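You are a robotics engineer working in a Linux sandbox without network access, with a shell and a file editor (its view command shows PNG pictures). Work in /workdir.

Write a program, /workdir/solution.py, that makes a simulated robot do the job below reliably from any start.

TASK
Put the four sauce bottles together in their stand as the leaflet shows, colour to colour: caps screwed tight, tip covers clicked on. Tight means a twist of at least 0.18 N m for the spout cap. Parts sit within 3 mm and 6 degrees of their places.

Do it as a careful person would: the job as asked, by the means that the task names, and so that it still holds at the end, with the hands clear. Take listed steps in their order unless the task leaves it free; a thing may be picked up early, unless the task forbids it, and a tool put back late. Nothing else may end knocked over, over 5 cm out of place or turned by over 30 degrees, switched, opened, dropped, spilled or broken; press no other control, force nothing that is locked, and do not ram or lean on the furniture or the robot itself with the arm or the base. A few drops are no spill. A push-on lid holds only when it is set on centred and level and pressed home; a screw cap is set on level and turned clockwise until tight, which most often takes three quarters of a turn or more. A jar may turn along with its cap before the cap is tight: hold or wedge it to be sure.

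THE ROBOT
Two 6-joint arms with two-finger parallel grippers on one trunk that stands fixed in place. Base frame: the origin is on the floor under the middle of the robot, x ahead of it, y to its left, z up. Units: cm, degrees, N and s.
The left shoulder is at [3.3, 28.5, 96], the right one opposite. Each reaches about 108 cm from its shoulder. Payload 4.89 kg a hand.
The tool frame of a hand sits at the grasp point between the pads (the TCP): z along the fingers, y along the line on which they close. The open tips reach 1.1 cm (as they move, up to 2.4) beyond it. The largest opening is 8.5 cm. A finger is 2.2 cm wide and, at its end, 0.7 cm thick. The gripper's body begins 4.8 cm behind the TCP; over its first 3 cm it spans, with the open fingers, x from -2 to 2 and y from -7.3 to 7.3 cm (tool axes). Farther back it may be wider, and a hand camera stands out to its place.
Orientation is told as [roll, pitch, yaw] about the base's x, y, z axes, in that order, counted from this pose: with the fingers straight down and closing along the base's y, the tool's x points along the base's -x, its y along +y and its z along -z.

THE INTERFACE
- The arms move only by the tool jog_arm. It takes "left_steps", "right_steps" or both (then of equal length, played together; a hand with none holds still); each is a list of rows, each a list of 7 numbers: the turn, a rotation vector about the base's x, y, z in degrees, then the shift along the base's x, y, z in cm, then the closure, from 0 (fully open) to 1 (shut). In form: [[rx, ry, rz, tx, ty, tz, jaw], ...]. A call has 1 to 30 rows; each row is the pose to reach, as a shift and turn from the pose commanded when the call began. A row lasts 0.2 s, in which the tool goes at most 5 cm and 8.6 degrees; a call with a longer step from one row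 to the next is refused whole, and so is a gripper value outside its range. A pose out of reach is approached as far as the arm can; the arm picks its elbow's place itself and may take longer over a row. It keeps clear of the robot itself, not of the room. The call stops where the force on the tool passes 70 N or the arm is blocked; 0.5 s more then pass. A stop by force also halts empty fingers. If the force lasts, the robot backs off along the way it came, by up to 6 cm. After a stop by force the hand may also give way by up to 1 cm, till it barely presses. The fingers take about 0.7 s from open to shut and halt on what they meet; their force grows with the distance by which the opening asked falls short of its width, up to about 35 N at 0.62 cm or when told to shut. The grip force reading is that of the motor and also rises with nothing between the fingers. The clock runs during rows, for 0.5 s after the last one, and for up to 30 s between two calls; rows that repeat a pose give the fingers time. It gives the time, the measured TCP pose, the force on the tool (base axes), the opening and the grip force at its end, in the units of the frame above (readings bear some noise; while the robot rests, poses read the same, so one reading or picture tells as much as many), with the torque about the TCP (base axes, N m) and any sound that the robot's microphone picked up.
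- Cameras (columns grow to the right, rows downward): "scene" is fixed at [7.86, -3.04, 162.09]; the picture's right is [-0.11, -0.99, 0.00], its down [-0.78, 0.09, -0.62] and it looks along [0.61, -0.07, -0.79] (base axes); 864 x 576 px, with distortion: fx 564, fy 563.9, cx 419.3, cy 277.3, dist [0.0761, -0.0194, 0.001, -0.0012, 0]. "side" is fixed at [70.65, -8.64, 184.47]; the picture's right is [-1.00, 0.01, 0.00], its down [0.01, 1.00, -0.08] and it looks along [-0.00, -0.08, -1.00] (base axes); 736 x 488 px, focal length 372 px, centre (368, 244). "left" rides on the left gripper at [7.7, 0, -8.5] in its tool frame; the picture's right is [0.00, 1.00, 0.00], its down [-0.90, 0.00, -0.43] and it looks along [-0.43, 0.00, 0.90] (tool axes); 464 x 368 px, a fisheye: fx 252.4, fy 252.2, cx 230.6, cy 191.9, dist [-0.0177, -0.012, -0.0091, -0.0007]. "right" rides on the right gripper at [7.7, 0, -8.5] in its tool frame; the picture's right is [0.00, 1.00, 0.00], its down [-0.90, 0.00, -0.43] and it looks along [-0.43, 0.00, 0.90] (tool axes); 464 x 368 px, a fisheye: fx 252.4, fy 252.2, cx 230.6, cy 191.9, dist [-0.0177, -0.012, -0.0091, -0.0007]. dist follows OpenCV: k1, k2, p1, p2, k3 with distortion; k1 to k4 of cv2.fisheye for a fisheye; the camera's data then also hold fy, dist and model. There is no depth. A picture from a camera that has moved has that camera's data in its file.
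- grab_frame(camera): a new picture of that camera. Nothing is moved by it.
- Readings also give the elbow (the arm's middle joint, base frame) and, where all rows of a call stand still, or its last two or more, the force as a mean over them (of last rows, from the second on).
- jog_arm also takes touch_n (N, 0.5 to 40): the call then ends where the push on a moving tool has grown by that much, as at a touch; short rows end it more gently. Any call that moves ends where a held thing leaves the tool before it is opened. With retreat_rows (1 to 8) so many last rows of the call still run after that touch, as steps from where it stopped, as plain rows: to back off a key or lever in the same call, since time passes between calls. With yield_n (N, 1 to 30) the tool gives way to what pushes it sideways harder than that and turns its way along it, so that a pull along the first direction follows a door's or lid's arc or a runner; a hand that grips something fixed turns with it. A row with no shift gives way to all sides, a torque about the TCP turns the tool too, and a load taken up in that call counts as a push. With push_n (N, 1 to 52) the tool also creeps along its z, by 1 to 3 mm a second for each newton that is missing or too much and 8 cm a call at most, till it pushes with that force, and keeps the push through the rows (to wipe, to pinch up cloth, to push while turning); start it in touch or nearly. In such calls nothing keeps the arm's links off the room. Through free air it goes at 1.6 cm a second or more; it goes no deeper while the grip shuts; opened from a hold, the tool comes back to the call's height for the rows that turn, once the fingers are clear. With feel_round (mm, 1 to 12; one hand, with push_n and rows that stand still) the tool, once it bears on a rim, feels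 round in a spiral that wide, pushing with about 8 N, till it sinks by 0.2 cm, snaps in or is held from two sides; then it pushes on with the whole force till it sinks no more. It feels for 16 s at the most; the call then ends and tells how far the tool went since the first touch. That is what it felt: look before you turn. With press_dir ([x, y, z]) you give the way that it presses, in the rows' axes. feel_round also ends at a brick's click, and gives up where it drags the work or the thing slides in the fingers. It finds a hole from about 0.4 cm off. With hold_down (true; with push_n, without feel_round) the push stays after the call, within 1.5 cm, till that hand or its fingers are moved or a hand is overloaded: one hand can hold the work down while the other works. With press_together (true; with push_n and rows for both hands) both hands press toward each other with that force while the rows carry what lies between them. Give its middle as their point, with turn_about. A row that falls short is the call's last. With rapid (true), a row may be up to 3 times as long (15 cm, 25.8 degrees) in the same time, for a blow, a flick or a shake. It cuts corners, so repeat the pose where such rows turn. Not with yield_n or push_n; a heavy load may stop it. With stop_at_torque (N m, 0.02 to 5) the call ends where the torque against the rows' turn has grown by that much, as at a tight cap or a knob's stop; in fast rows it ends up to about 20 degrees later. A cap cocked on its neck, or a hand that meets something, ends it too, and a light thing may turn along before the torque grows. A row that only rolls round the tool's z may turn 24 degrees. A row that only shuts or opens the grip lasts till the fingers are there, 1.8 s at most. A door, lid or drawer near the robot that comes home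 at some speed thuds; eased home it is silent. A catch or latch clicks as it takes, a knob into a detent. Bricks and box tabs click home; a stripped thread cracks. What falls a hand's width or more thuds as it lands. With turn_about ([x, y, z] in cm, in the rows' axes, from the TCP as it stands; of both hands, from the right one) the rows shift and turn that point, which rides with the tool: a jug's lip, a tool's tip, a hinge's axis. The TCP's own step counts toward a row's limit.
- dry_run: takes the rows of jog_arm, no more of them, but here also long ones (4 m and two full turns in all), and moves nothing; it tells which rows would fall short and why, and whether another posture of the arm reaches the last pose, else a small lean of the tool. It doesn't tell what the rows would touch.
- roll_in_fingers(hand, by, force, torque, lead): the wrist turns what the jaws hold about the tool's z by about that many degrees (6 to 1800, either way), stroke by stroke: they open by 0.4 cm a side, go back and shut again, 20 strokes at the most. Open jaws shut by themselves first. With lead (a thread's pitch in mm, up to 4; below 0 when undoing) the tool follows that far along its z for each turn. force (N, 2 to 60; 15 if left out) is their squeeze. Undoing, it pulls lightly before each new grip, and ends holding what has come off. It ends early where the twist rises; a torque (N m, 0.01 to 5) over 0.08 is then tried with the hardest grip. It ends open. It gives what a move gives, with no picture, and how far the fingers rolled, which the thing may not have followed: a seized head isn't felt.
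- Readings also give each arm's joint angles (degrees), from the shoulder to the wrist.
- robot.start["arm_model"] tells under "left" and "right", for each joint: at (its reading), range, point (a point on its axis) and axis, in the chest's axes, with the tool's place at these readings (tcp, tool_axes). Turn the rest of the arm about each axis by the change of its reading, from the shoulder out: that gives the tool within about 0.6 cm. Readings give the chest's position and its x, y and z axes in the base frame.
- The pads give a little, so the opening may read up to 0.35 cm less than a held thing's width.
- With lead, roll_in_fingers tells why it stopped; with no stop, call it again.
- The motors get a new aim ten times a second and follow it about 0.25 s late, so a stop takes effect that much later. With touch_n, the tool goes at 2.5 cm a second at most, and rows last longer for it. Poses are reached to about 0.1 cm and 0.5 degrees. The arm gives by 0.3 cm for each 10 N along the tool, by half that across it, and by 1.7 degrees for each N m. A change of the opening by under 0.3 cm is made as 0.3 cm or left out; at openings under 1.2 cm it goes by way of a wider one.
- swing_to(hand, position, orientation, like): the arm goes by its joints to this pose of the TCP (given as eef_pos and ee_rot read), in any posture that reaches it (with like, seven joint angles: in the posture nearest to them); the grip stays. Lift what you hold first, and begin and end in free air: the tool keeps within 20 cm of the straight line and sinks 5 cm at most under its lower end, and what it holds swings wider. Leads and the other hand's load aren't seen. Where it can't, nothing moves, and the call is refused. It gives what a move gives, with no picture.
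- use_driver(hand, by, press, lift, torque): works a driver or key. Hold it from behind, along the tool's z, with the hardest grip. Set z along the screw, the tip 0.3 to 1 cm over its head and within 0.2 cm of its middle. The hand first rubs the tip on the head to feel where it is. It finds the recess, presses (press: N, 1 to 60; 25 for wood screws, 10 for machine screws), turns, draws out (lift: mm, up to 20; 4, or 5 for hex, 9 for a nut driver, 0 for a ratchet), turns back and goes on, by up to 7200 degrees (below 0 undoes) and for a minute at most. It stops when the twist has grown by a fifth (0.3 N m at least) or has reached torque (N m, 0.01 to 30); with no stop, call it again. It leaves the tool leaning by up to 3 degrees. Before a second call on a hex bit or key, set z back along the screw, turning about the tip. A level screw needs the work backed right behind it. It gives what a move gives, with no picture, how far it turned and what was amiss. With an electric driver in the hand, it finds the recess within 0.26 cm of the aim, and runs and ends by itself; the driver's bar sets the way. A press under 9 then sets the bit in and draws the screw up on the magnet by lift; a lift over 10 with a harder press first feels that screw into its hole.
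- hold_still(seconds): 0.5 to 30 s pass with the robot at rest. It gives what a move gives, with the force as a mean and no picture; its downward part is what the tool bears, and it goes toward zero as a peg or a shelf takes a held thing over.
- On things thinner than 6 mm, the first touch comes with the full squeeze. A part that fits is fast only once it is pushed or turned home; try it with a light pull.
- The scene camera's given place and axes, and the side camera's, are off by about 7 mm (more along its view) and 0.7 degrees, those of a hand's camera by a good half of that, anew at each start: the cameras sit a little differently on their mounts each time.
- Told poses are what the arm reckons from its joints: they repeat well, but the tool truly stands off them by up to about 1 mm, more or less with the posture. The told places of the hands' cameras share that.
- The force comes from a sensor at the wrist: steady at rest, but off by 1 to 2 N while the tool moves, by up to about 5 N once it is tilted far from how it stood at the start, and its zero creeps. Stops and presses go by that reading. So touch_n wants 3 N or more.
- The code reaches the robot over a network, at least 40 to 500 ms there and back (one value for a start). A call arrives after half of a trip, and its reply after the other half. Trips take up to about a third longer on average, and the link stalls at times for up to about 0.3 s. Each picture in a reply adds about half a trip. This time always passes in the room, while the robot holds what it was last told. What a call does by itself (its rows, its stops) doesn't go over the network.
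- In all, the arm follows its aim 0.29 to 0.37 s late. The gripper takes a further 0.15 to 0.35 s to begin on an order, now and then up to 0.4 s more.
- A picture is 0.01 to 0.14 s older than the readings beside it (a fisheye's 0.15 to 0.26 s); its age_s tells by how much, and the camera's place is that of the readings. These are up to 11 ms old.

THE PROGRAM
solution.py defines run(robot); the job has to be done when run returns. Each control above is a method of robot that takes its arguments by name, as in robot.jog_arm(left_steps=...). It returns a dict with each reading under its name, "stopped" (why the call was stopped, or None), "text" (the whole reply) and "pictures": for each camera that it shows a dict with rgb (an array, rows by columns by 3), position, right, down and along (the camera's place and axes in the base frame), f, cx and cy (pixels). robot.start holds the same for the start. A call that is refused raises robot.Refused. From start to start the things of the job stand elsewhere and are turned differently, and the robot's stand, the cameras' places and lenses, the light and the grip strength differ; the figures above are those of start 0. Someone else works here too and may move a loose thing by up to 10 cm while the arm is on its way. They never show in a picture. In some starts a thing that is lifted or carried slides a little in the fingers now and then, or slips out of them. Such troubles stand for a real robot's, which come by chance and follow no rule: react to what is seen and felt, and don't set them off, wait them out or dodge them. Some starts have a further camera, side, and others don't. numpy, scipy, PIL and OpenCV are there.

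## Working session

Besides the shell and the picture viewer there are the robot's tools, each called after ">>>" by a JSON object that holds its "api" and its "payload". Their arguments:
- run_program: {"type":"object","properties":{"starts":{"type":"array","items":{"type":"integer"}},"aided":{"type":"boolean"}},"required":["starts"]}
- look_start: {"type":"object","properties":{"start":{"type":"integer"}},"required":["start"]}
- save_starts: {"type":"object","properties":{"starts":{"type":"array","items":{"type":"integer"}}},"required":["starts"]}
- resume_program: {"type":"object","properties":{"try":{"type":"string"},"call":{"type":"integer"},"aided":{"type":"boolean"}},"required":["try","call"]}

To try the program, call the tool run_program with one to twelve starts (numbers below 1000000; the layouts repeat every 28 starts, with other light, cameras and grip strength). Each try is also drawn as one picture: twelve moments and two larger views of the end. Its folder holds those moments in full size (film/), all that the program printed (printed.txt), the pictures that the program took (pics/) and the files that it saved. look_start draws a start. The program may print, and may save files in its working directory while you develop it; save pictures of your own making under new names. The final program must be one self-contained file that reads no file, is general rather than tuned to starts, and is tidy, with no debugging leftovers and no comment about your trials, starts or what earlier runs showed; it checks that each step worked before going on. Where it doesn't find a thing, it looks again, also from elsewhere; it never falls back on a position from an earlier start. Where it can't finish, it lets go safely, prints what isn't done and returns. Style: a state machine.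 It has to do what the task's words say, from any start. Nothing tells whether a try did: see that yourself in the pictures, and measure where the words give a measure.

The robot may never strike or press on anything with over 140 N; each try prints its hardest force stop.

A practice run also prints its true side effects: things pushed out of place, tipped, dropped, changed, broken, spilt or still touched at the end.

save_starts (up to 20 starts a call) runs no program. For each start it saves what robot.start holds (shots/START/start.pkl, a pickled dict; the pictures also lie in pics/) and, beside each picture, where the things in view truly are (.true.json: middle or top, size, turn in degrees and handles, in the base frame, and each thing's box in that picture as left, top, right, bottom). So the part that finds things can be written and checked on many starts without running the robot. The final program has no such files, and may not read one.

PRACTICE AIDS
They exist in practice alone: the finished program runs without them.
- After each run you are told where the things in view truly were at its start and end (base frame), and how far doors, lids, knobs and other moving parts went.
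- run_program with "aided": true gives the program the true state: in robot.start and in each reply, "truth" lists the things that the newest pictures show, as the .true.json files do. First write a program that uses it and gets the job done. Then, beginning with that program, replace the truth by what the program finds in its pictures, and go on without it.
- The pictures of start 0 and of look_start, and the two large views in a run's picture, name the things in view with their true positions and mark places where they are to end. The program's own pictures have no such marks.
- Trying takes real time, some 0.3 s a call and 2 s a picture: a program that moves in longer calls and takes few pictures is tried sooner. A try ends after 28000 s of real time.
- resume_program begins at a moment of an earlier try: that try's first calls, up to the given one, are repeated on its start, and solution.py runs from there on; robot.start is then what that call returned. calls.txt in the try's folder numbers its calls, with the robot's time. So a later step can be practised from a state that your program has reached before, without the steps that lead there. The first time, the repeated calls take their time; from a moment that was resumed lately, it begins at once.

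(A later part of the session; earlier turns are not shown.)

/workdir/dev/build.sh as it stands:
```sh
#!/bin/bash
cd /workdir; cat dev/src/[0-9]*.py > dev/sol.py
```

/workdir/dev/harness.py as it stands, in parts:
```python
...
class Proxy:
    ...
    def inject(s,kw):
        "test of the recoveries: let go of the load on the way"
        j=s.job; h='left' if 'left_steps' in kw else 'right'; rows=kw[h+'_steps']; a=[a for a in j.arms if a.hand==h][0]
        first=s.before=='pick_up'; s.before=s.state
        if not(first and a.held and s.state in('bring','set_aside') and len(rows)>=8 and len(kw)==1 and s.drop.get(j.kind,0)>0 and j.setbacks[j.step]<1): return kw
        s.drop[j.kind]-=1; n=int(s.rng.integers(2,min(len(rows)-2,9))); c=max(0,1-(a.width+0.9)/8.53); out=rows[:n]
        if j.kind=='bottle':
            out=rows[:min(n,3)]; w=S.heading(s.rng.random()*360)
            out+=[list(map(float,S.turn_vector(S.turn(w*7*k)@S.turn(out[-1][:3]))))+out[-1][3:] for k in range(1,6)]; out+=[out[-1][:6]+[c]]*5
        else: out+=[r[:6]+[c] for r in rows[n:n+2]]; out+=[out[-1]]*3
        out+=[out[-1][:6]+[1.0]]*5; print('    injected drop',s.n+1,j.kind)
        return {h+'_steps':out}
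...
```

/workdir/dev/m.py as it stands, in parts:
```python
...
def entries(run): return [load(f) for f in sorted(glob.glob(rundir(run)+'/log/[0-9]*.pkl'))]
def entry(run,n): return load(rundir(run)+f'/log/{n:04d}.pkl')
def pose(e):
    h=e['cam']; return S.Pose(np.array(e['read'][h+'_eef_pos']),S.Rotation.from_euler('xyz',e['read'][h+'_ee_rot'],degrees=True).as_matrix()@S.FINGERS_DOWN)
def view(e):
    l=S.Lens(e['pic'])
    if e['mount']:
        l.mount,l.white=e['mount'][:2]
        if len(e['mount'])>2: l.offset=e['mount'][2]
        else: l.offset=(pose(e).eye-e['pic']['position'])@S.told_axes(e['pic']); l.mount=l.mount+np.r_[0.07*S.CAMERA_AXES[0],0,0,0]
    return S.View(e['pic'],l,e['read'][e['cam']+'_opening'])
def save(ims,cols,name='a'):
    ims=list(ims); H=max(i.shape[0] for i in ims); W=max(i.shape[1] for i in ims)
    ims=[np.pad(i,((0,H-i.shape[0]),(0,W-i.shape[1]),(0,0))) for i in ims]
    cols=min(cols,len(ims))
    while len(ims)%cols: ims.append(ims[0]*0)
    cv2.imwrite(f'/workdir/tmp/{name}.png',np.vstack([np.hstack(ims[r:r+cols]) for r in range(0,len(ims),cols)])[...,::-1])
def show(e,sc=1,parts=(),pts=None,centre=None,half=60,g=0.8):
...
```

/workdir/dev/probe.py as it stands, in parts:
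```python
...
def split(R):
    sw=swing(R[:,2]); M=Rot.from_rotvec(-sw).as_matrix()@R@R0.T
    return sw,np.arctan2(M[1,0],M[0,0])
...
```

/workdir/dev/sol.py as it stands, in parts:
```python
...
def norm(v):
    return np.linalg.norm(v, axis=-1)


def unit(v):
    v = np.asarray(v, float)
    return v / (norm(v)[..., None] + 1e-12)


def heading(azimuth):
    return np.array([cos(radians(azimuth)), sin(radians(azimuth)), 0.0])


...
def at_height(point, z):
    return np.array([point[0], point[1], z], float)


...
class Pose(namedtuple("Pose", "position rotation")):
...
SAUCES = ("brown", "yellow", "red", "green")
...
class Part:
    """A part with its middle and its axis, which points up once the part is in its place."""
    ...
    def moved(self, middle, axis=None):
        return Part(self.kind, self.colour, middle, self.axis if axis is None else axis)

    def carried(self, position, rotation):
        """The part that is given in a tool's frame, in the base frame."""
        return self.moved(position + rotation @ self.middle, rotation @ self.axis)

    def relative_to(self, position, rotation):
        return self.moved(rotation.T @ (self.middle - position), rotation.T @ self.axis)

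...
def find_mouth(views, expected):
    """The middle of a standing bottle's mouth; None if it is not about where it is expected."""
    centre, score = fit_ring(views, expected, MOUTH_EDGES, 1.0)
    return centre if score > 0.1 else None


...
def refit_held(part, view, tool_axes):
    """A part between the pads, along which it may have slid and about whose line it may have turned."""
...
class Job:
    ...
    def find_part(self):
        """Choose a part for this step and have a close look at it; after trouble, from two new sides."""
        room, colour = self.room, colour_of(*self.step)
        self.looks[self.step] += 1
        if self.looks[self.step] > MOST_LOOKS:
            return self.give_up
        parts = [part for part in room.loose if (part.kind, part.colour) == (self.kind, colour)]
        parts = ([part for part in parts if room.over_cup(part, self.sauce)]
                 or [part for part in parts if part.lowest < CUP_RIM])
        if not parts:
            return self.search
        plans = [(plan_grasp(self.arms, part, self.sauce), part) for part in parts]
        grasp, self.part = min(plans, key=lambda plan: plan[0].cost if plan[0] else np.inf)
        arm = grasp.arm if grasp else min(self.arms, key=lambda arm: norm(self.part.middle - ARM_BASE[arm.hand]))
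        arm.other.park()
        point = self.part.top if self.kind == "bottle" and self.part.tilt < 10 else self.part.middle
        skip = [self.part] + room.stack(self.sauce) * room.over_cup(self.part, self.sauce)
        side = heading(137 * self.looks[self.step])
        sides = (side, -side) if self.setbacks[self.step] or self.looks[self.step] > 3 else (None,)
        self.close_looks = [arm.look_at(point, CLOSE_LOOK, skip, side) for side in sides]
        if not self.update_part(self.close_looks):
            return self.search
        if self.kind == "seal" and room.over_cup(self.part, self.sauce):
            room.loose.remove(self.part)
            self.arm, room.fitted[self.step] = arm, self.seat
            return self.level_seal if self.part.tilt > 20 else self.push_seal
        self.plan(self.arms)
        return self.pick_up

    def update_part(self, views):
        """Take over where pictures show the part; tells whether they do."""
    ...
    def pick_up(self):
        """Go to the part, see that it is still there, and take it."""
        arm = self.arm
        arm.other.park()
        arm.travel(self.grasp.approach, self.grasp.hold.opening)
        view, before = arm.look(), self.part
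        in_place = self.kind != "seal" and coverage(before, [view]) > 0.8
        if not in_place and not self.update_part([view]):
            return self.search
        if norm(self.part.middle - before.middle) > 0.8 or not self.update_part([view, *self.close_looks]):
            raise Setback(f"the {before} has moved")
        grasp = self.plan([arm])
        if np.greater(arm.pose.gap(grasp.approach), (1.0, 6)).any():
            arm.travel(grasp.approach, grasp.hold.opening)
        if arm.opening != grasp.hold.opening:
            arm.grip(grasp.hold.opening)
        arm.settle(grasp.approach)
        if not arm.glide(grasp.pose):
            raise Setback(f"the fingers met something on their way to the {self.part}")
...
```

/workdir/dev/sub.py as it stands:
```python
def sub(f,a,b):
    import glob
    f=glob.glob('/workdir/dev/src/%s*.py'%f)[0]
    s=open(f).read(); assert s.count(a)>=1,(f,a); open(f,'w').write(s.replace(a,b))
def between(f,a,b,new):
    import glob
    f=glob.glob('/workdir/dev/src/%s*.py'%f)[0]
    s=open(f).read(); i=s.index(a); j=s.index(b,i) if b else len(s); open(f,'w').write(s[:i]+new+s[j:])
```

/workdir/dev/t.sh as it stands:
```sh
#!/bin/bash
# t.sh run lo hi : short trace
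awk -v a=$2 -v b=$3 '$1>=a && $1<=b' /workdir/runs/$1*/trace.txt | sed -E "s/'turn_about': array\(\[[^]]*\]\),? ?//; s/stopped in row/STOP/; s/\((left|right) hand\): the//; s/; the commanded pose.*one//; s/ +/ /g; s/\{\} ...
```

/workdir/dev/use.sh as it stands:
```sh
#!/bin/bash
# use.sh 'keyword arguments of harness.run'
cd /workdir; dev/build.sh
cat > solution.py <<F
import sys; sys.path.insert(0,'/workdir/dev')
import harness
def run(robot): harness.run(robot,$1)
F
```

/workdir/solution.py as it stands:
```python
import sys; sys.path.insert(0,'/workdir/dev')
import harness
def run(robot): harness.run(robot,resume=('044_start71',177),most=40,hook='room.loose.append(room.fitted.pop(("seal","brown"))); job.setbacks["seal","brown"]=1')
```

```bash
cd /workdir/dev && ./t.sh 045_start71 183 192 200; ./t.sh 037_start38 144 158 190; ./t.sh 042_start64 147 166 190; cat > /tmp/c22.py <<'EOF'
from m import *
import re,ast
for d in sorted(glob.glob('/workdir/runs/0[34]*')):
  R=os.path.basename(d)
  if not os.path.exists(d+'/trace.txt'): continue
  L=open(d+'/trace.txt').read().split('\n')
  for i,l in enumerate(L):
    if not(' let_go ' in l and ' set_on ' in L[i-1] and 'push_seal' in L[i+2]): continue
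    j=max(k for k in range(i) if 'picture' in L[k]); n=int(L[j].split()[0])
    try: e=entry(R,n)
    except: continue
    P=pose(e); g=lambda l:[np.array(ast.literal_eval(x)) for x in re.findall(r'\[[^\]]*\]',l.split('->')[1])[:3]]
    p,r,F=g(L[i-1]); Q=S.Pose(p,S.Rotation.from_euler('xyz',r,degrees=True).as_matrix()@S.FINGERS_DOWN); p2,_,F2=g(L[i])
    v=view(e); h=e['held']; part=S.Part(h.kind,h.colour,h.middle,h.axis).carried(*P); seen=S.refit_held(part,v,P.rotation); m=S.find_mouth([v],e['room'].fitted['bottle',e['sauce']].top)
    side=np.sign(h.middle[1]); est=((seen.relative_to(*P).carried(*Q).middle-m)@Q.rotation)*[1,side,1]; tr=''
    if e['truth']:
        s=min((np.array(t['centre']) for t in e['truth'] if 'seal' in t['name']),key=lambda c:S.norm(c-part.middle)); b=min((np.array(t['centre']) for t in e['truth'] if t['name'].endswith('bottle')),key=lambda c:S.norm(c-m))
        tr=((part.moved(s).relative_to(*P).carried(*Q).middle-S.at_height(b,86))@Q.rotation)*[1,side,1]
    print(R[:3],R[-2:],n,'side %+d'%side,'est',est,'true',tr,'F',F2,'moved',((p2-p)@Q.rotation*[1,side,1])[:2])
EOF
./py /tmp/c22.py
```

```text
183 find_part picture right
184 level_seal r 3 [ 0.14 -0.04 0. -0.76 0.19 -0.99 1. ] -> [63.91, 17.04, 91.44] [-0.2, -0.3, 119.7] F [0.4, -0.1, -0.3] T [0.0, 0.04, 0.01] w 0.0 t 408.9
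185 level_seal r 15 [ 0. 0. 0. -0. -0. -2.8 1. ] {'touch_n': 4} -> [63.92, 17.12, 89.03] [-0.2, -0.3, 119.7] F [-0.3, 0.2, 1.1] T [-0.01, -0.02, 0.02] w 0.0 STOP 15 as much as was asked; the commanded
186 level_seal r 7 [ 0. 0. 0. -0.45 0.4 -0. 1. ] {'push_n': 4} -> [63.55, 17.52, 88.9] [-0.2, -0.3, 119.7] F [0.0, -0.1, 2.9] T [0.0, 0.01, -0.01] w 0.0 t 414.6
187 level_seal r 3 [0. 0. 0. 0. 0. 2. 1.] -> [63.47, 17.52, 90.82] [-0.2, -0.3, 119.7] F [-0.8, 0.7, -1.0] T [-0.1, -0.13, -0.03] w 0.0 t 415.8
188 push_seal r 3 [-0.36 0.03 -0. 1.71 -1.53 -1.22 0.57] -> [65.23, 16.02, 89.59] [-0.1, -0.3, 119.7] F [-0.8, 0.1, -0.3] T [0.0, -0.14, 0.0] w 3.68 t 417.1
189 push_seal r 18 [ 0. 0. 0. -0. -0. -3.31 0.57] {'touch_n': 18} -> [65.22, 16.02, 87.04] [-0.1, 0.0, 119.7] F [-1.1, 0.4, 12.1] T [-0.09, 0.12, 0.02] w 3.76 t 421.4
190 push_seal r 5 [0. 0. 0. 0. 0. 6. 0.57] -> [65.18, 15.97, 92.29] [0.1, 0.1, 119.7] F [-0.6, 0.8, -0.6] T [-0.1, -0.1, 0.02] w 3.68 t 423.1
191 check_fit r 3 [0. 0. 0. 0. 0. 0. 0.3] -> [65.18, 15.97, 92.29] [0.1, 0.1, 119.7] F [-0.7, 0.4, -1.1] T [-0.04, -0.11, 0.0] w 6.0 t 425.0
192 check_fit picture right
144 set_on r 25 [ 0. 0. 0. -0. -0. -2.8 1. ] {'touch_n': 4} -> [74.74, -14.66, 88.35] [0.0, -0.2, 45.1] F [-0.5, 0.0, 2.2] T [0.02, -0.12, 0.03] w 0.76 STOP 11 as much as was asked; the comm
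145 push_seal r 3 [0. 0. 0. 0. 0. 0. 0.81] -> [74.74, -14.66, 88.37] [0.0, -0.2, 45.1] F [-0.6, -0.2, -0.2] T [0.03, -0.1, 0.03] w 1.57 t 317.4
146 push_seal r 3 [0. 0. 0. 0. 0. 2. 0.81] -> [74.74, -14.66, 90.34] [0.0, -0.2, 45.1] F [-0.2, -0.3, -0.7] T [0.02, -0.03, 0.01] w 1.57 t 319.0
147 push_seal r 2 [-0.14 0.14 0. 1.18 -1.34 -0.74 0.57] -> [75.91, -15.99, 89.6] [-0.2, 0.3, 45.1] F [-1.1, -0.6, 0.0] T [0.06, -0.12, 0.0] w 3.67 t 321.0
148 push_seal r 18 [ 0. 0. 0. -0. -0. -3.32 0.57] {'touch_n': 18} -> [76.0, -16.02, 88.03] [-0.5, 0.0, 45.1] F [0.9, 0.4, 2.0] T [-0.14, 0.05, 0.01] w 3.67 STOP 15 as much as was asked; the 
149 push_seal r 13 [ 0. 0. 0. -0. -0. -2.23 0.57] {'touch_n': 30} -> [76.02, -15.97, 86.56] [-0.2, -0.1, 45.1] F [0.0, -0.1, 17.4] T [0.01, 0.1, 0.04] w 3.76 t 328.4
150 push_seal r 5 [0. 0. 0. 0. 0. 6. 0.57] -> [75.87, -16.02, 90.26] [-0.1, 0.2, 45.1] F [-0.4, -0.4, 0.1] T [0.07, -0.08, 0.03] w 3.67 STOP 4 held thing left the tool t 329.9
151 push_seal r 2 [ 0.14 -0.28 0. 0.15 0.05 2.3 0.57] -> [76.09, -15.96, 92.58] [-0.2, 0.1, 45.1] F [0.0, 0.5, -0.1] T [-0.07, 0.0, 0.01] w 3.67 t 331.2
152 check_fit r 3 [0. 0. 0. 0. 0. 0. 0.3] -> [76.09, -15.96, 92.6] [-0.2, 0.1, 45.1] F [-0.1, 0.2, -0.3] T [-0.04, -0.01, 0.01] w 5.96 t 333.2
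153 check_fit picture right
154 find_part r 16 [ 0.22 0.04 -15.1 -23.76 18.82 -10.95 0.3 ] -> [52.31, 2.82, 81.6] [0.1, -0.3, 29.8] F [-0.2, -0.2, 0.3] T [0.01, -0.03, 0.01] w 5.96 t 338.1
155 find_part picture right
156 pick_up r 17 [ -0.06 0.33 -74.68 -2.25 -1.57 -1.17 0.81] -> [50.01, 1.28, 80.44] [0.2, 0.0, -44.7] F [-0.7, 0.5, -0.4] T [-0.08, -0.06, 0.04] w 1.57 t 343.0
157 pick_up picture right
158 pick_up r 2 [-0.14 0.14 -0.18 0.09 -0.02 -0.01 0.81] -> [50.12, 1.29, 80.46] [-0.3, 0.1, -44.7] F [-0.9, -0.2, 0.1] T [0.02, -0.1, 0.02] w 1.57 t 345.0
147 set_on r 3 [ 0. 0. 0. -1.77 -2.05 0. 1. ] -> [73.14, -7.03, 92.61] [0.0, 0.0, 49.6] F [0.6, -0.5, -0.6] T [0.08, 0.08, -0.02] w 0.72 t 339.1
148 set_on r 3 [ 0. 0. -0.1 -0.04 0.02 -3.43 1. ] -> [73.03, -7.01, 89.16] [0.0, 0.0, 49.6] F [0.0, -0.1, -0.4] T [0.02, 0.0, 0.0] w 0.72 t 340.7
149 set_on r 25 [ 0. 0. 0. -0. -0. -2.8 1. ] {'touch_n': 4} -> [73.09, -7.03, 88.36] [0.0, 0.0, 49.6] F [0.5, -1.0, 1.2] T [0.16, 0.02, 0.01] w 0.72 STOP 11 as much as was asked; the command
150 push_seal r 3 [0. 0. 0. 0. 0. 0. 0.81] -> [73.09, -7.03, 88.38] [0.0, 0.0, 49.6] F [0.2, -0.4, -0.3] T [0.09, 0.01, 0.0] w 1.63 t 345.6
151 push_seal r 3 [0. 0. 0. 0. 0. 2. 0.81] -> [73.09, -7.03, 90.37] [0.0, 0.0, 49.6] F [0.2, -1.2, -1.0] T [0.17, 0.0, -0.02] w 1.63 t 347.2
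152 push_seal r 3 [ 0. 0. 0. -1.68 1.06 -0.77 0.57] -> [71.36, -5.96, 89.54] [0.0, 0.0, 49.6] F [0.7, -0.9, -0.4] T [0.17, 0.07, 0.01] w 3.72 t 348.7
153 push_seal r 18 [ 0. 0. 0. -0. -0. -3.26 0.57] {'touch_n': 18} -> [71.42, -5.93, 86.76] [-0.1, -0.2, 49.6] F [-1.0, -1.5, 8.6] T [0.12, -0.04, 0.02] w 3.76 t 353.3
154 push_seal r 5 [0. 0. 0. 0. 0. 6. 0.57] -> [71.35, -5.93, 92.36] [0.0, 0.0, 49.6] F [0.0, -0.1, -0.8] T [-0.01, 0.0, -0.02] w 3.72 t 355.3
155 check_fit r 3 [0. 0. 0. 0. 0. 0. 0.3] -> [71.34, -5.93, 92.35] [0.0, 0.0, 49.6] F [0.2, -0.1, -0.8] T [0.0, 0.02, -0.02] w 6.04 t 357.3
156 check_fit picture right
157 find_part r 14 [ 0. 0. -19.6 -23.13 11.33 -10.7 0.3 ] -> [48.25, 5.35, 81.61] [0.1, -0.1, 29.8] F [0.3, -0.2, -0.2] T [0.03, 0.03, 0.01] w 6.04 t 361.5
158 find_part picture right
159 pick_up r 17 [ -0.09 0.12 -75.13 0.15 1.23 -1.18 0.81] -> [48.36, 6.6, 80.45] [0.0, -0.2, -45.1] F [0.6, -0.3, -0.3] T [0.04, 0.05, 0.02] w 1.6 t 366.4
160 pick_up picture right
161 recover r 3 [0. 0. 0. 0. 0. 0. 0.67] -> [48.36, 6.6, 80.46] [0.0, -0.2, -45.1] F [0.6, -0.3, -0.5] T [0.04, 0.06, 0.02] w 2.81 t 369.5
162 recover r 4 [ 0. 0. 0. -0.01 0.01 4.5 0.67] -> [48.37, 6.61, 84.94] [0.0, -0.2, -45.1] F [0.5, -0.6, -0.6] T [0.08, 0.06, -0.02] w 2.81 t 371.2
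163 find_part r 20 [ 0.03 0.21 27.33 1.17 -50.6 22.42 0.67] -> [49.54, -43.97, 107.37] [0.1, 0.3, -18.0] F [0.6, -0.4, -0.1] T [0.06, 0.06, 0.01] w 2.81 t 377.6
164 find_part r 15 [ -0.15 -0.28 18. -19.54 -11.03 4.63 0.67] -> [30.05, -55.0, 111.98] [-0.1, -0.2, 0.2] F [-0.1, 0.0, 0.0] T [0.03, -0.01, -0.02] w 2.81 t 381.6
165 find_part l 20 [ 0.08 -0.17 -22.85 24.01 -33.15 -20.11 0.3 ] -> [54.07, 21.83, 91.87] [0.2, 0.3, -22.9] F [0.0, -0.3, -0.5] T [0.02, 0.0, -0.02] w 5.97 t 386.7
166 find_part l 10 [ -0.31 -0.18 -7.1 -5.78 -16.94 -11.02 0.3 ] -> [48.21, 4.97, 80.88] [-0.2, -0.2, -30.2] F [-0.3, -0.5, -0.4] T [0.09, -0.05, -0.03] w 5.97 t 389.6
044 69 145 side -1 est [ 0.    0.02 -0.1 ] true [ 0.   -0.   -0.18] F [ 0.5  0.1 -0.5] moved [-0. -0.]
044 69 227 side -1 est [-0.06 -0.04 -0.18] true [-0.24 -0.01 -0.2 ] F [ 0.1 -0.2  0. ] moved [ 0.01 -0.  ]
044 69 335 side -1 est [-0.06  0.06 -0.15] true [-0.12  0.02 -0.14] F [ 0.7  0.2 -0.5] moved [0.05 0.02]
044 69 362 side -1 est [-0.02  0.02 -0.22] true [-0.08 -0.01 -0.18] F [ 0.3 -1.6  0.7] moved [ 0.01 -0.01]
044 71 163 side +1 est [-0.07  0.02 -0.33] true [-0.02 -0.03 -0.38] F [ 0.3 -0.2  3.4] moved [ 0.03 -0.04]
044 71 211 side +1 est [-0.03 -0.07 -0.2 ] true [-0.03 -0.06 -0.19] F [ 0.8 -0.2  2.2] moved [-0.01 -0.02]
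044 71 258 side -1 est [-0.03 -0.02 -0.19] true [ 0.02  0.02 -0.23] F [-0.5  0.   0.1] moved [ 0.01 -0.01]
044 71 281 side +1 est [-0.07 -0.02 -0.19] true [-0.05 -0.11 -0.24] F [-0.1  0.5  1.7] moved [-0.    0.02]
045 71 203 side -1 est [-0.11 -0.02 -0.18] true [-0.09 -0.04 -0.12] F [-0.1  0.3 -1.1] moved [ 0. -0.]
```

```bash
cd /workdir/dev && sed -i "s/if not(' let_go ' in l and ' set_on ' in L\[i-1\] and 'push_seal' in L\[i+2\]): continue/if not(' push_seal ' in l and ' set_on ' in L[i-1] and R[:3] in ('037','042')): continue/" /tmp/c22.py && sed -i "s/,'moved',.*$/,'|',g(L[i+3])[0][2],g(L[i+3])[2][2],'push off',((g(L[i+3])[0]-m)@Q.rotation*[1,side,1])[:2],'tilt %.0f'%seen.relative_to(*P).carried(*Q).tilt)/" /tmp/c22.py && ./py /tmp/c22.py
```

```text
037 29 106 side +1 est [ 0.04  0.03 -0.03] true  F [ 0.4  0.  -0.7] | 87.14 14.5 push off [-0.04 -0.02] tilt 0
037 29 128 side -1 est [ 0.    0.04 -0.08] true  F [ 0.1 -0.1 -0.4] | 88.01 2.7 push off [-0.01 -0.09] tilt 0
037 29 151 side +1 est [-0.02 -0.02 -0.04] true  F [ 0.  -0.5 -0.7] | 89.56 0.5 push off [0.12 0.06] tilt 0
037 29 173 side -1 est [-0.04  0.01 -0.12] true  F [ 0.4 -0.9 -0.2] | 86.91 9.3 push off [-0.05 -0.05] tilt 0
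037 31 105 side -1 est [ 0.04  0.01 -0.08] true  F [ 0.6 -0.6  0.6] | 88.16 2.7 push off [ 0.   -0.09] tilt 0
037 31 127 side +1 est [ 0.09 -0.03 -0.01] true  F [0.4 0.1 0.3] | 89.55 0.3 push off [-0.03  0.06] tilt 0
037 31 151 side +1 est [ 0.07 -0.1  -0.06] true  F [ 1.  -0.2  0. ] | 89.58 0.1 push off [0.05 0.1 ] tilt 0
037 31 172 side +1 est [-0.06 -0.06 -0.02] true  F [-0.1  0.1  0. ] | 88.11 4.1 push off [0.02 0.03] tilt 0
037 38 99 side +1 est [-0.01  0.   -0.04] true  F [-0.1  0.5 -0.5] | 86.91 15.2 push off [-0.03  0.03] tilt 0
037 38 121 side -1 est [ 0.07 -0.02 -0.08] true  F [-0.1 -0.4  0.8] | 86.73 9.6 push off [ 0.   -0.08] tilt 0
037 38 141 side -1 est [-0.05  0.02 -0.07] true  F [-0.6 -0.2 -0.2] | 88.03 2.0 push off [-0.01 -0.02] tilt 0
037 38 163 side +1 est [ 0.07 -0.08 -0.12] true  F [ 0.1 -0.3 -0.4] | 89.64 0.0 push off [ 0.08 -0.03] tilt 0
037 42 110 side +1 est [-0.   -0.04 -0.01] true  F [ 0.9 -0.7  2.4] | 86.97 12.0 push off [ 0.01 -0.01] tilt 0
037 42 129 side +1 est [ 0.01 -0.03 -0.11] true  F [ 0.5  0.1 -1. ] | 86.81 9.6 push off [0.01 0.08] tilt 0
037 42 149 side -1 est [ 0.07 -0.02 -0.11] true  F [ 0.3 -0.3 -0.8] | 89.66 -0.8 push off [ 0.   -0.21] tilt 0
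037 42 171 side +1 est [ 0.07 -0.04 -0.09] true  F [ 0.6 -0.4 -0.7] | 86.69 7.3 push off [0.  0.1] tilt 0
042 56 97 side -1 est [ 0.01  0.04 -0.17] true  F [-0.5 -0.4  0.4] | 88.08 2.9 push off [ 0.01 -0.12] tilt 0
042 56 120 side +1 est [-0.03 -0.   -0.03] true  F [-1.   0.3 -0.3] | 89.63 -0.7 push off [0.09 0.14] tilt 0
042 56 141 side +1 est [ 0.09  0.07 -0.2 ] true  F [-0.4 -0.3 -0.2] | 86.86 10.3 push off [-0.03  0.06] tilt 0
042 60 99 side -1 est [ 0.01  0.09 -0.13] true  F [-0.6  0.2  0.2] | 88.02 3.8 push off [ 0.07 -0.08] tilt 0
042 60 120 side +1 est [ 0.11 -0.02 -0.13] true  F [-0.8  0.   0.4] | 86.94 14.7 push off [-0.14  0.02] tilt 0
042 60 139 side +1 est [ 0.02 -0.05 -0.04] true  F [-0.6 -0.7  3.8] | 88.01 2.3 push off [-0.07  0.07] tilt 0
042 60 159 side +1 est [-0.   -0.07 -0.02] true  F [-0.7  0.   0.7] | 89.64 -0.2 push off [0.07 0.16] tilt 0
042 61 103 side +1 est [ 0.01 -0.04 -0.03] true  F [ 0.7  0.1 -0.6] | 86.92 12.1 push off [-0.04  0.05] tilt 0
042 61 122 side -1 est [ 0.   -0.03 -0.04] true  F [ 0.7 -0.3  0.1] | 86.9 11.9 push off [-0.04 -0.09] tilt 0
042 61 142 side +1 est [ 0.05 -0.01 -0.1 ] true  F [ 0.6 -0.3 -0.5] | 86.88 10.8 push off [-0.04  0.06] tilt 0
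042 61 161 side -1 est [-0.03  0.06 -0.01] true  F [ 1.2  0.5 -1. ] | 88.05 2.3 push off [ 0.05 -0.1 ] tilt 0
042 62 106 side +1 est [-0.02 -0.03 -0.06] true  F [-0.6  0.6 -0.1] | 86.8 9.6 push off [-0.04  0.06] tilt 0
042 62 126 side +1 est [ 0.04  0.01 -0.13] true  F [-0.9  0.6  0.1] | 86.81 9.2 push off [-0.06 -0.01] tilt 0
042 62 149 side -1 est [-0.01  0.01 -0.05] true  F [ 0.  -1.   0.4] | 89.65 -0.6 push off [ 0.11 -0.13] tilt 0
042 62 170 side +1 est [ 0.08  0.06 -0.1 ] true  F [-0.2  0.4  0.4] | 87.76 -1.8 push off [0.04 0.07] tilt 0
042 63 95 side -1 est [ 0.05 -0.03 -0.07] true  F [-0.3  0.5  3.3] | 89.65 -0.4 push off [ 0.11 -0.12] tilt 0
042 63 118 side +1 est [-0.02 -0.06 -0.02] true  F [ 1.2 -0.7  4. ] | 88.1 3.2 push off [0.02 0.14] tilt 0
042 63 141 side +1 est [-0.    0.01 -0.05] true  F [ 0.   0.1 -0.1] | 86.93 13.7 push off [-0.05  0.07] tilt 0
042 63 160 side +1 est [-0.09 -0.04 -0.06] true  F [ 0.4 -0.5  2.4] | 86.98 11.1 push off [-0.02  0.01] tilt 0
042 64 104 side -1 est [-0.04  0.08 -0.16] true  F [0.6 0.3 0. ] | 87.96 0.3 push off [ 0.21 -0.05] tilt 0
042 64 124 side +1 est [ 0.02  0.01 -0.12] true  F [ 0.2 -0.6 -0.4] | 86.96 12.2 push off [0.17 0.07] tilt 0
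042 64 146 side +1 est [ 0.02 -0.04 -0.08] true  F [ 0.2 -0.4 -0.3] | 86.76 8.6 push off [0.25 0.06] tilt 0
042 64 177 side -1 est [-0.06  0.02 -0.11] true  F [ 0.8 -0.8 -0.5] | 86.91 2.8 push off [ 0.23 -0.07] tilt 0
042 65 126 side +1 est [ 0.    0.04 -0.16] true  F [-0.1  0.6  0.5] | 89.57 0.6 push off [-0.02  0.09] tilt 0
042 65 146 side -1 est [-0.1   0.02 -0.04] true  F [-0.4  1.1  3.7] | 86.77 9.5 push off [-0.07 -0.04] tilt 0
042 65 165 side +1 est [-0.07  0.01 -0.11] true  F [0.6 0.5 0.7] | 87.97 1.5 push off [-0.05  0.05] tilt 0
042 65 186 side +1 est [-0.03  0.   -0.08] true  F [0.7 0.5 2.2] | 87.15 14.2 push off [-0.05 -0.  ] tilt 0
```

```bash
cd /workdir/dev && cat > /tmp/e4.py <<'EOF'
from sub import *
sub('8_','''        if norm(self.part.middle - before.middle) > 0.8 or not self.update_part([view, *self.close_looks]):
''','''        aside = norm(np.cross(self.part.middle - before.middle, unit(before.middle - view.origin)))
        if aside > 0.8 or not self.update_part([view, *self.close_looks]):
''')
sub('8_','''        sides = (side, -side) if self.setbacks[self.step] or self.looks[self.step] > 3 else (None,)
''','''        trouble = any(self.setbacks[self.kind, sauce] for sauce in SAUCES) or self.looks[self.step] > 3
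        sides = (side, -side) if trouble else (None,)
''')
s=open('harness.py').read()
s=s.replace("out=rows[:min(n,3)]; w=S.heading(s.rng.random()*360)","out=rows[:min(n,6)]; w=a.pose.rotation[:,0]*s.rng.choice([-1,1])").replace("for k in range(1,6)]; out+=[out[-1][:6]+[c]]*5","for k in range(1,8)]; out+=[out[-1][:6]+[0.0]]*5")
open('harness.py','w').write(s)
EOF
./py /tmp/e4.py; ./use.sh "until='seal',drop={'bottle':2},limit=8,secs=20000"
```

```text
(no output)
```

>>> {"api": "run_program", "payload": {"starts": [72,73], "aided": true}}

```text
start 72: the program ran to its end; ended at 427 s after 189 calls; force stops 0; side effects: none; picture: runs/046_start72/film.png
truly, at the start (base frame, cm): bottle stand middle [66.0, -7.0, 74.4], turned -45.0 degrees; chocolate bottle middle [46.9, 17.7, 79.1], turned -45.0 degrees; neck seal middle [38.0, 16.0, 73.6], turned -45.0 degrees; drip valve middle [75.4, 0.8, 73.0], turned -55.0 degrees; caramel bottle middle [66.7, 7.9, 78.5], turned -42.0 degrees; neck seal middle [44.4, 9.6, 73.6], turned -45.0 degrees; drip valve middle [86.5, -26.0, 73.6], turned -44.0 degrees; berry bottle middle [57.6, -22.4, 78.5], turned -48.0 degrees; neck seal middle [36.6, 8.2, 73.6], turned -45.0 degrees; drip valve middle [65.7, -32.6, 73.0], turned -126.0 degrees; mint bottle middle [49.0, -9.5, 78.5], turned 130.0 degrees; neck seal middle [43.7, 1.8, 73.6], turned -45.0 degrees; drip valve middle [106.0, -29.3, 73.0], turned -169.0 degrees; spout cap middle [95.1, -17.0, 75.3], turned -44.0 degrees; tip cover middle [74.8, -42.1, 72.7], turned -179.0 degrees; spout cap middle [92.0, -47.4, 74.2], turned -106.0 degrees
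truly, at the end (base frame, cm): bottle stand middle [66.0, -7.0, 74.4], turned -45.0 degrees; chocolate bottle middle [46.8, 23.2, 75.1], turned -93.0 degrees; neck seal middle [38.0, 16.0, 73.6], turned -45.0 degrees; drip valve middle [75.4, 0.8, 73.0], turned -55.0 degrees; caramel bottle middle [64.0, -4.0, 79.5], turned -102.0 degrees; neck seal middle [43.8, 9.9, 73.6], turned -54.0 degrees; drip valve middle [86.5, -26.0, 73.6], turned -44.0 degrees; berry bottle middle [69.1, -8.9, 79.5], turned -109.0 degrees; neck seal middle [36.6, 8.2, 73.6], turned -45.0 degrees; drip valve middle [65.7, -32.6, 73.0], turned -126.0 degrees; mint bottle middle [74.0, -14.0, 79.5], turned 70.0 degrees; neck seal middle [43.7, 1.8, 73.6], turned -45.0 degrees; drip valve middle [106.0, -29.3, 73.0], turned -169.0 degrees; spout cap middle [95.1, -17.0, 75.3], turned -44.0 degrees; tip cover middle [74.8, -42.1, 72.7], turned -179.0 degrees; spout cap middle [92.0, -47.4, 74.2], turned -106.0 degrees
[20] brown bottle t=36.3
    20 [46.88 17.74 79.1 ] tilt 0 az 0 right fit 0 lean 0
    injected drop 28 bottle
    28 bring ['heard: thud'] None
Setback in bring: the brown bottle has slipped.
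    29 search
    33 [44.55 23.48 75.12] tilt 90 az -3 right raise 1 lean 45
Setback in pick_up: the brown bottle has moved.
[43] yellow bottle t=101.4
    43 [66.72  7.92 78.5 ] tilt 0 az 0 right fit 0 lean 0
    injected drop 54 bottle
[63] red bottle t=140.7
    63 [ 57.55 -22.33  78.5 ] tilt 0 az 0 right fit 0 lean 0
[81] green bottle t=176.4
    81 [49.04 -9.45 78.5 ] tilt 0 az 0 right fit 0 lean 0
[103] brown bottle t=216.0
    103 [46.94 23.29 75.14] tilt 90 az 177 right raise 1 lean 45
Setback in pick_up: the right arm did not get to its place.
[113] brown bottle t=238.9
    113 [44.52 23.42 75.16] tilt 91 az -3 right raise 1 lean 38
Setback in pick_up: the brown bottle has moved.
[122] brown bottle t=257.2
    127 search
    142 search
    149 [46.94 23.29 75.14] tilt 90 az 177 right raise 0 lean 53
Setback in pick_up: a move was refused: row 1 steps farther than a row can; nothing moved.
[160] brown bottle t=363.3
    160 [44.53 23.39 75.14] tilt 90 az -2 right raise 2 lean 38
Setback in pick_up: the brown bottle has moved.
[170] brown bottle t=387.5
    170 [46.93 23.29 75.15] tilt 90 az 177 right raise 1 lean 45
Setback in pick_up: the right arm did not get to its place.
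[179] brown bottle t=406.7
    179 [46.95 23.32 75.12] tilt 90 az 176 right raise 2 lean 45
Setback in pick_up: the right arm did not get to its place.
stopped by harness
calls 188 t 427.2 cpu 28 setbacks 8

start 73: the program ran to its end; ended at 437 s after 176 calls; force stops 0; side effects: none; picture: runs/046_start73/film.png
truly, at the start (base frame, cm): bottle stand middle [65.4, -5.9, 74.4], turned -45.0 degrees; chocolate bottle middle [46.9, 17.7, 79.1], turned -45.0 degrees; neck seal middle [38.0, 16.0, 73.6], turned -45.0 degrees; drip valve middle [65.5, -21.1, 73.0], turned -163.0 degrees; caramel bottle middle [57.8, 36.4, 78.5], turned 93.0 degrees; neck seal middle [44.4, 9.6, 73.6], turned -45.0 degrees; drip valve middle [86.5, -27.5, 73.6], turned -45.0 degrees; berry bottle middle [42.6, -10.0, 78.5], turned -136.0 degrees; neck seal middle [36.6, 8.2, 73.6], turned -45.0 degrees; drip valve middle [51.5, -19.4, 73.0], turned -90.0 degrees; mint bottle middle [80.7, -3.4, 78.5], turned -2.0 degrees; neck seal middle [43.7, 1.8, 73.6], turned -45.0 degrees; drip valve middle [64.7, -31.6, 73.0], turned 85.0 degrees; spout cap middle [105.0, -33.7, 73.7], turned -161.0 degrees; tip cover middle [69.0, -34.4, 72.7], turned 77.0 degrees; spout cap middle [76.7, -41.1, 74.2], turned -19.0 degrees
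truly, at the end (base frame, cm): bottle stand middle [65.4, -5.9, 74.4], turned -45.0 degrees; chocolate bottle middle [51.9, 18.5, 75.1], turned 46.0 degrees; neck seal middle [38.0, 16.0, 73.6], turned -45.0 degrees; drip valve middle [65.5, -21.1, 73.0], turned -163.0 degrees; caramel bottle middle [74.6, 41.0, 74.5], turned -137.0 degrees; neck seal middle [44.4, 9.6, 73.6], turned -45.0 degrees; drip valve middle [86.5, -27.5, 73.6], turned -45.0 degrees; berry bottle middle [68.4, -7.9, 79.5], turned 160.0 degrees; neck seal middle [36.6, 8.2, 73.6], turned -45.0 degrees; drip valve middle [51.5, -19.4, 73.0], turned -90.0 degrees; mint bottle middle [73.4, -12.8, 79.5], turned -77.0 degrees; neck seal middle [43.7, 1.8, 73.6], turned -45.0 degrees; drip valve middle [64.7, -31.6, 73.0], turned 85.0 degrees; spout cap middle [105.0, -33.7, 73.7], turned -161.0 degrees; tip cover middle [69.0, -34.4, 72.7], turned 77.0 degrees; spout cap middle [76.7, -41.1, 74.2], turned -19.0 degrees
[20] brown bottle t=37.4
    20 [46.94 17.65 79.1 ] tilt 0 az 0 right fit 0 lean 0
    injected drop 29 bottle
    29 bring ['heard: thud'] None
Setback in bring: the brown bottle has slipped.
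    30 search
    34 [52.02 18.59 75.14] tilt 90 az 135 right raise 1 lean 45
Setback in pick_up: the fingers have closed to 4.52 cm on the brown bottle.
[45] yellow bottle t=108.6
    45 [57.79 36.42 78.5 ] tilt 0 az 0 left fit 0 lean 0
    injected drop 60 bottle
    60 bring ['heard: thud'] None
Setback in bring: the yellow bottle has slipped.
    61 search
    65 [74.52 41.06 74.56] tilt 89 az -47 left move 1 lean 15
Setback in pick_up: the yellow bottle has moved.
[74] red bottle t=185.0
    74 [ 42.68 -10.07  78.5 ] tilt 0 az 0 right fit 0 lean 0
[97] green bottle t=233.9
    97 [80.7  -3.51 78.5 ] tilt 0 az 0 right fit 0 lean 0
[115] brown bottle t=270.5
    115 [50.3  20.21 75.18] tilt 89 az -45 right raise 1 lean 45
Setback in pick_up: the fingers have closed to 4.52 cm on the brown bottle.
[132] brown bottle t=314.4
    132 [50.33 20.11 75.15] tilt 90 az -45 right raise 1 lean 45
Setback in pick_up: the fingers have closed to 4.56 cm on the brown bottle.
[145] yellow bottle t=344.2
    145 [76.17 39.32 74.56] tilt 89 az 133 left raise 1 lean 45
Setback in pick_up: the fingers have closed to 4.6 cm on the yellow bottle.
[161] yellow bottle t=389.7
    161 [74.57 41.11 74.55] tilt 90 az -47 left move 1 lean 45
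Setback in pick_up: the fingers have closed to 4.6 cm on the yellow bottle.
stopped by harness
calls 176 t 437.1 cpu 40 setbacks 8
```

```bash
cd /workdir/dev && ./t.sh 046_start72 108 113 330; ./t.sh 046_start72 155 160 330; cat > /tmp/c23.py <<'EOF'
from m import *
ims=[]; D=[]
for R in ('046_start72','046_start73'):
  for e in entries(R):
    if e['kind']!='bottle' or not e['part']: continue
    nm={'brown':'chocolate','yellow':'caramel','red':'berry','green':'mint'}[e['sauce']]
    t=[t for t in e['truth'] if t['name']==nm+' bottle']
    if t and t[0].get('tilt',0)>60 and e['state']!='search':
        D.append((R,e,t[0])); print(R[-2:],e['n'],e['state'],t[0]['centre'],end=' | ')
        ims.append(show(e,0.7))
pickle.dump(D,open('/workdir/tmp/lying.pkl','wb'))
save(ims[::2][:16],4)
EOF
./py /tmp/c23.py
```

```text
108 find_part r 8 [ 0.31 0.33 -27.3 0.24 0.21 -2.32 0.3 ] -> [47.53, 24.11, 83.23] [0.1, -0.4, 60.1] F [-0.4, -0.6, 0.3] T [0.08, -0.04, 0.0] w 5.98 t 230.7
109 find_part picture right
110 pick_up r 20 [ 22.31 -41.18 -59.76 -5.75 -0.55 -3.29 0.13] -> [42.6, 23.95, 85.11] [-5.3, -40.8, 4.8] F [0.6, -0.7, 0.5] T [0.13, 0.08, 0.1] w 7.41 t 234.8
111 pick_up r 4 [ 3.95 -4.13 -4.15 -0.82 -0.39 -5.17 0.13] -> [42.59, 23.95, 85.09] [-5.4, -40.7, 4.9] F [0.6, -0.9, 0.5] T [0.15, 0.08, 0.12] w 7.41 t 235.7
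112 recover r 3 [0. 0. 0. 0. 0. 0. 0.] -> [42.56, 23.93, 85.17] [-5.6, -41.2, 5.0] F [1.0, -0.7, -0.4] T [0.1, 0.05, 0.11] w 8.47 t 237.3
113 recover r 4 [ 0. 0. 0. -1.59 0.1 4.21 0. ] -> [40.94, 24.02, 89.33] [-5.6, -41.2, 5.0] F [1.3, -0.6, 0.0] T [0.09, 0.08, 0.1] w 8.53 t 238.9
155 find_part r 20 [ -0.03 0.47 -124.55 -0.72 -1.21 1.55 0. ] -> [46.79, 23.03, 84.75] [0.3, 0.2, -64.7] F [-0.3, -0.2, 0.5] T [0.03, -0.02, 0.0] w 8.53 t 352.0
156 find_part r 12 [ -0.2 0.32 -55.3 -0.31 -0.57 -1.61 0. ] -> [46.43, 22.46, 83.17] [-0.4, 0.0, -119.9] F [-0.5, -0.3, 0.6] T [0.06, -0.08, 0.01] w 8.53 t 355.1
157 find_part picture right
158 pick_up r 20 [-45.61 -30.1 99.33 -7.36 1.67 1.75 0.36] -> [41.65, 24.32, 83.41] [21.0, -30.2, -43.4] F [0.5, -1.0, 0.1] T [0.16, 0.04, 0.12] w 5.51 t 360.0
159 recover r 3 [0. 0. 0. 0. 0. 0. 0.21] -> [41.66, 24.31, 83.4] [21.0, -30.2, -43.4] F [0.4, -1.1, 0.1] T [0.17, 0.04, 0.12] w 6.73 t 361.8
160 recover r 4 [ 0. 0. 0. -1.39 0.15 4.28 0.21] -> [40.32, 24.45, 87.66] [21.0, -30.2, -43.4] F [0.5, -0.9, -0.1] T [0.15, 0.02, 0.09] w 6.73 t 363.3
72 35 find_part [46.8, 23.2, 75.1] | 72 38 find_part [46.8, 23.2, 75.1] | 72 41 pick_up [46.8, 23.2, 75.1] | 72 106 find_part [46.8, 23.2, 75.1] | 72 109 find_part [46.8, 23.2, 75.1] | 72 115 find_part [46.8, 23.2, 75.1] | 72 118 find_part [46.8, 23.2, 75.1] | 72 120 pick_up [46.8, 23.2, 75.1] | 72 124 find_part [46.8, 23.2, 75.1] | 72 127 find_part [46.8, 23.2, 75.1] | 72 139 find_part [46.8, 23.2, 75.1] | 72 142 find_part [46.8, 23.2, 75.1] | 72 154 find_part [46.8, 23.2, 75.1] | 72 157 find_part [46.8, 23.2, 75.1] | 72 163 find_part [46.8, 23.2, 75.1] | 72 166 find_part [46.8, 23.2, 75.1] | 72 168 pick_up [46.8, 23.2, 75.1] | 72 172 find_part [46.8, 23.2, 75.1] | 72 175 find_part [46.8, 23.2, 75.1] | 72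 181 find_part [46.8, 23.2, 75.1] | 72 184 find_part [46.8, 23.2, 75.1] | 73 36 find_part [51.9, 18.7, 75.1] | 73 39 find_part [51.9, 18.7, 75.1] | 73 41 pick_up [51.9, 18.7, 75.1] | 73 67 find_part [74.6, 41.0, 74.5] | 73 70 find_part [74.6, 41.0, 74.5] | 73 72 pick_up [74.6, 41.0, 74.5] | 73 118 find_part [51.9, 18.6, 75.1] | 73 121 find_part [51.9, 18.6, 75.1] | 73 124 pick_up [51.9, 18.6, 75.1] | 73 135 find_part [51.9, 18.5, 75.1] | 73 138 find_part [51.9, 18.5, 75.1] | 73 140 pick_up [51.9, 18.5, 75.1] | 73 151 find_part [74.6, 41.0, 74.5] | 73 154 find_part [74.6, 41.0, 74.5] | 73 156 pick_up [74.6, 41.0, 74.5] | 73 164 find_part [74.7, 41.0, 74.5] | 73 167 find_part [74.7, 41.0, 74.5] | 73 171 pick_up [74.7, 41.0, 74.5] | 
```

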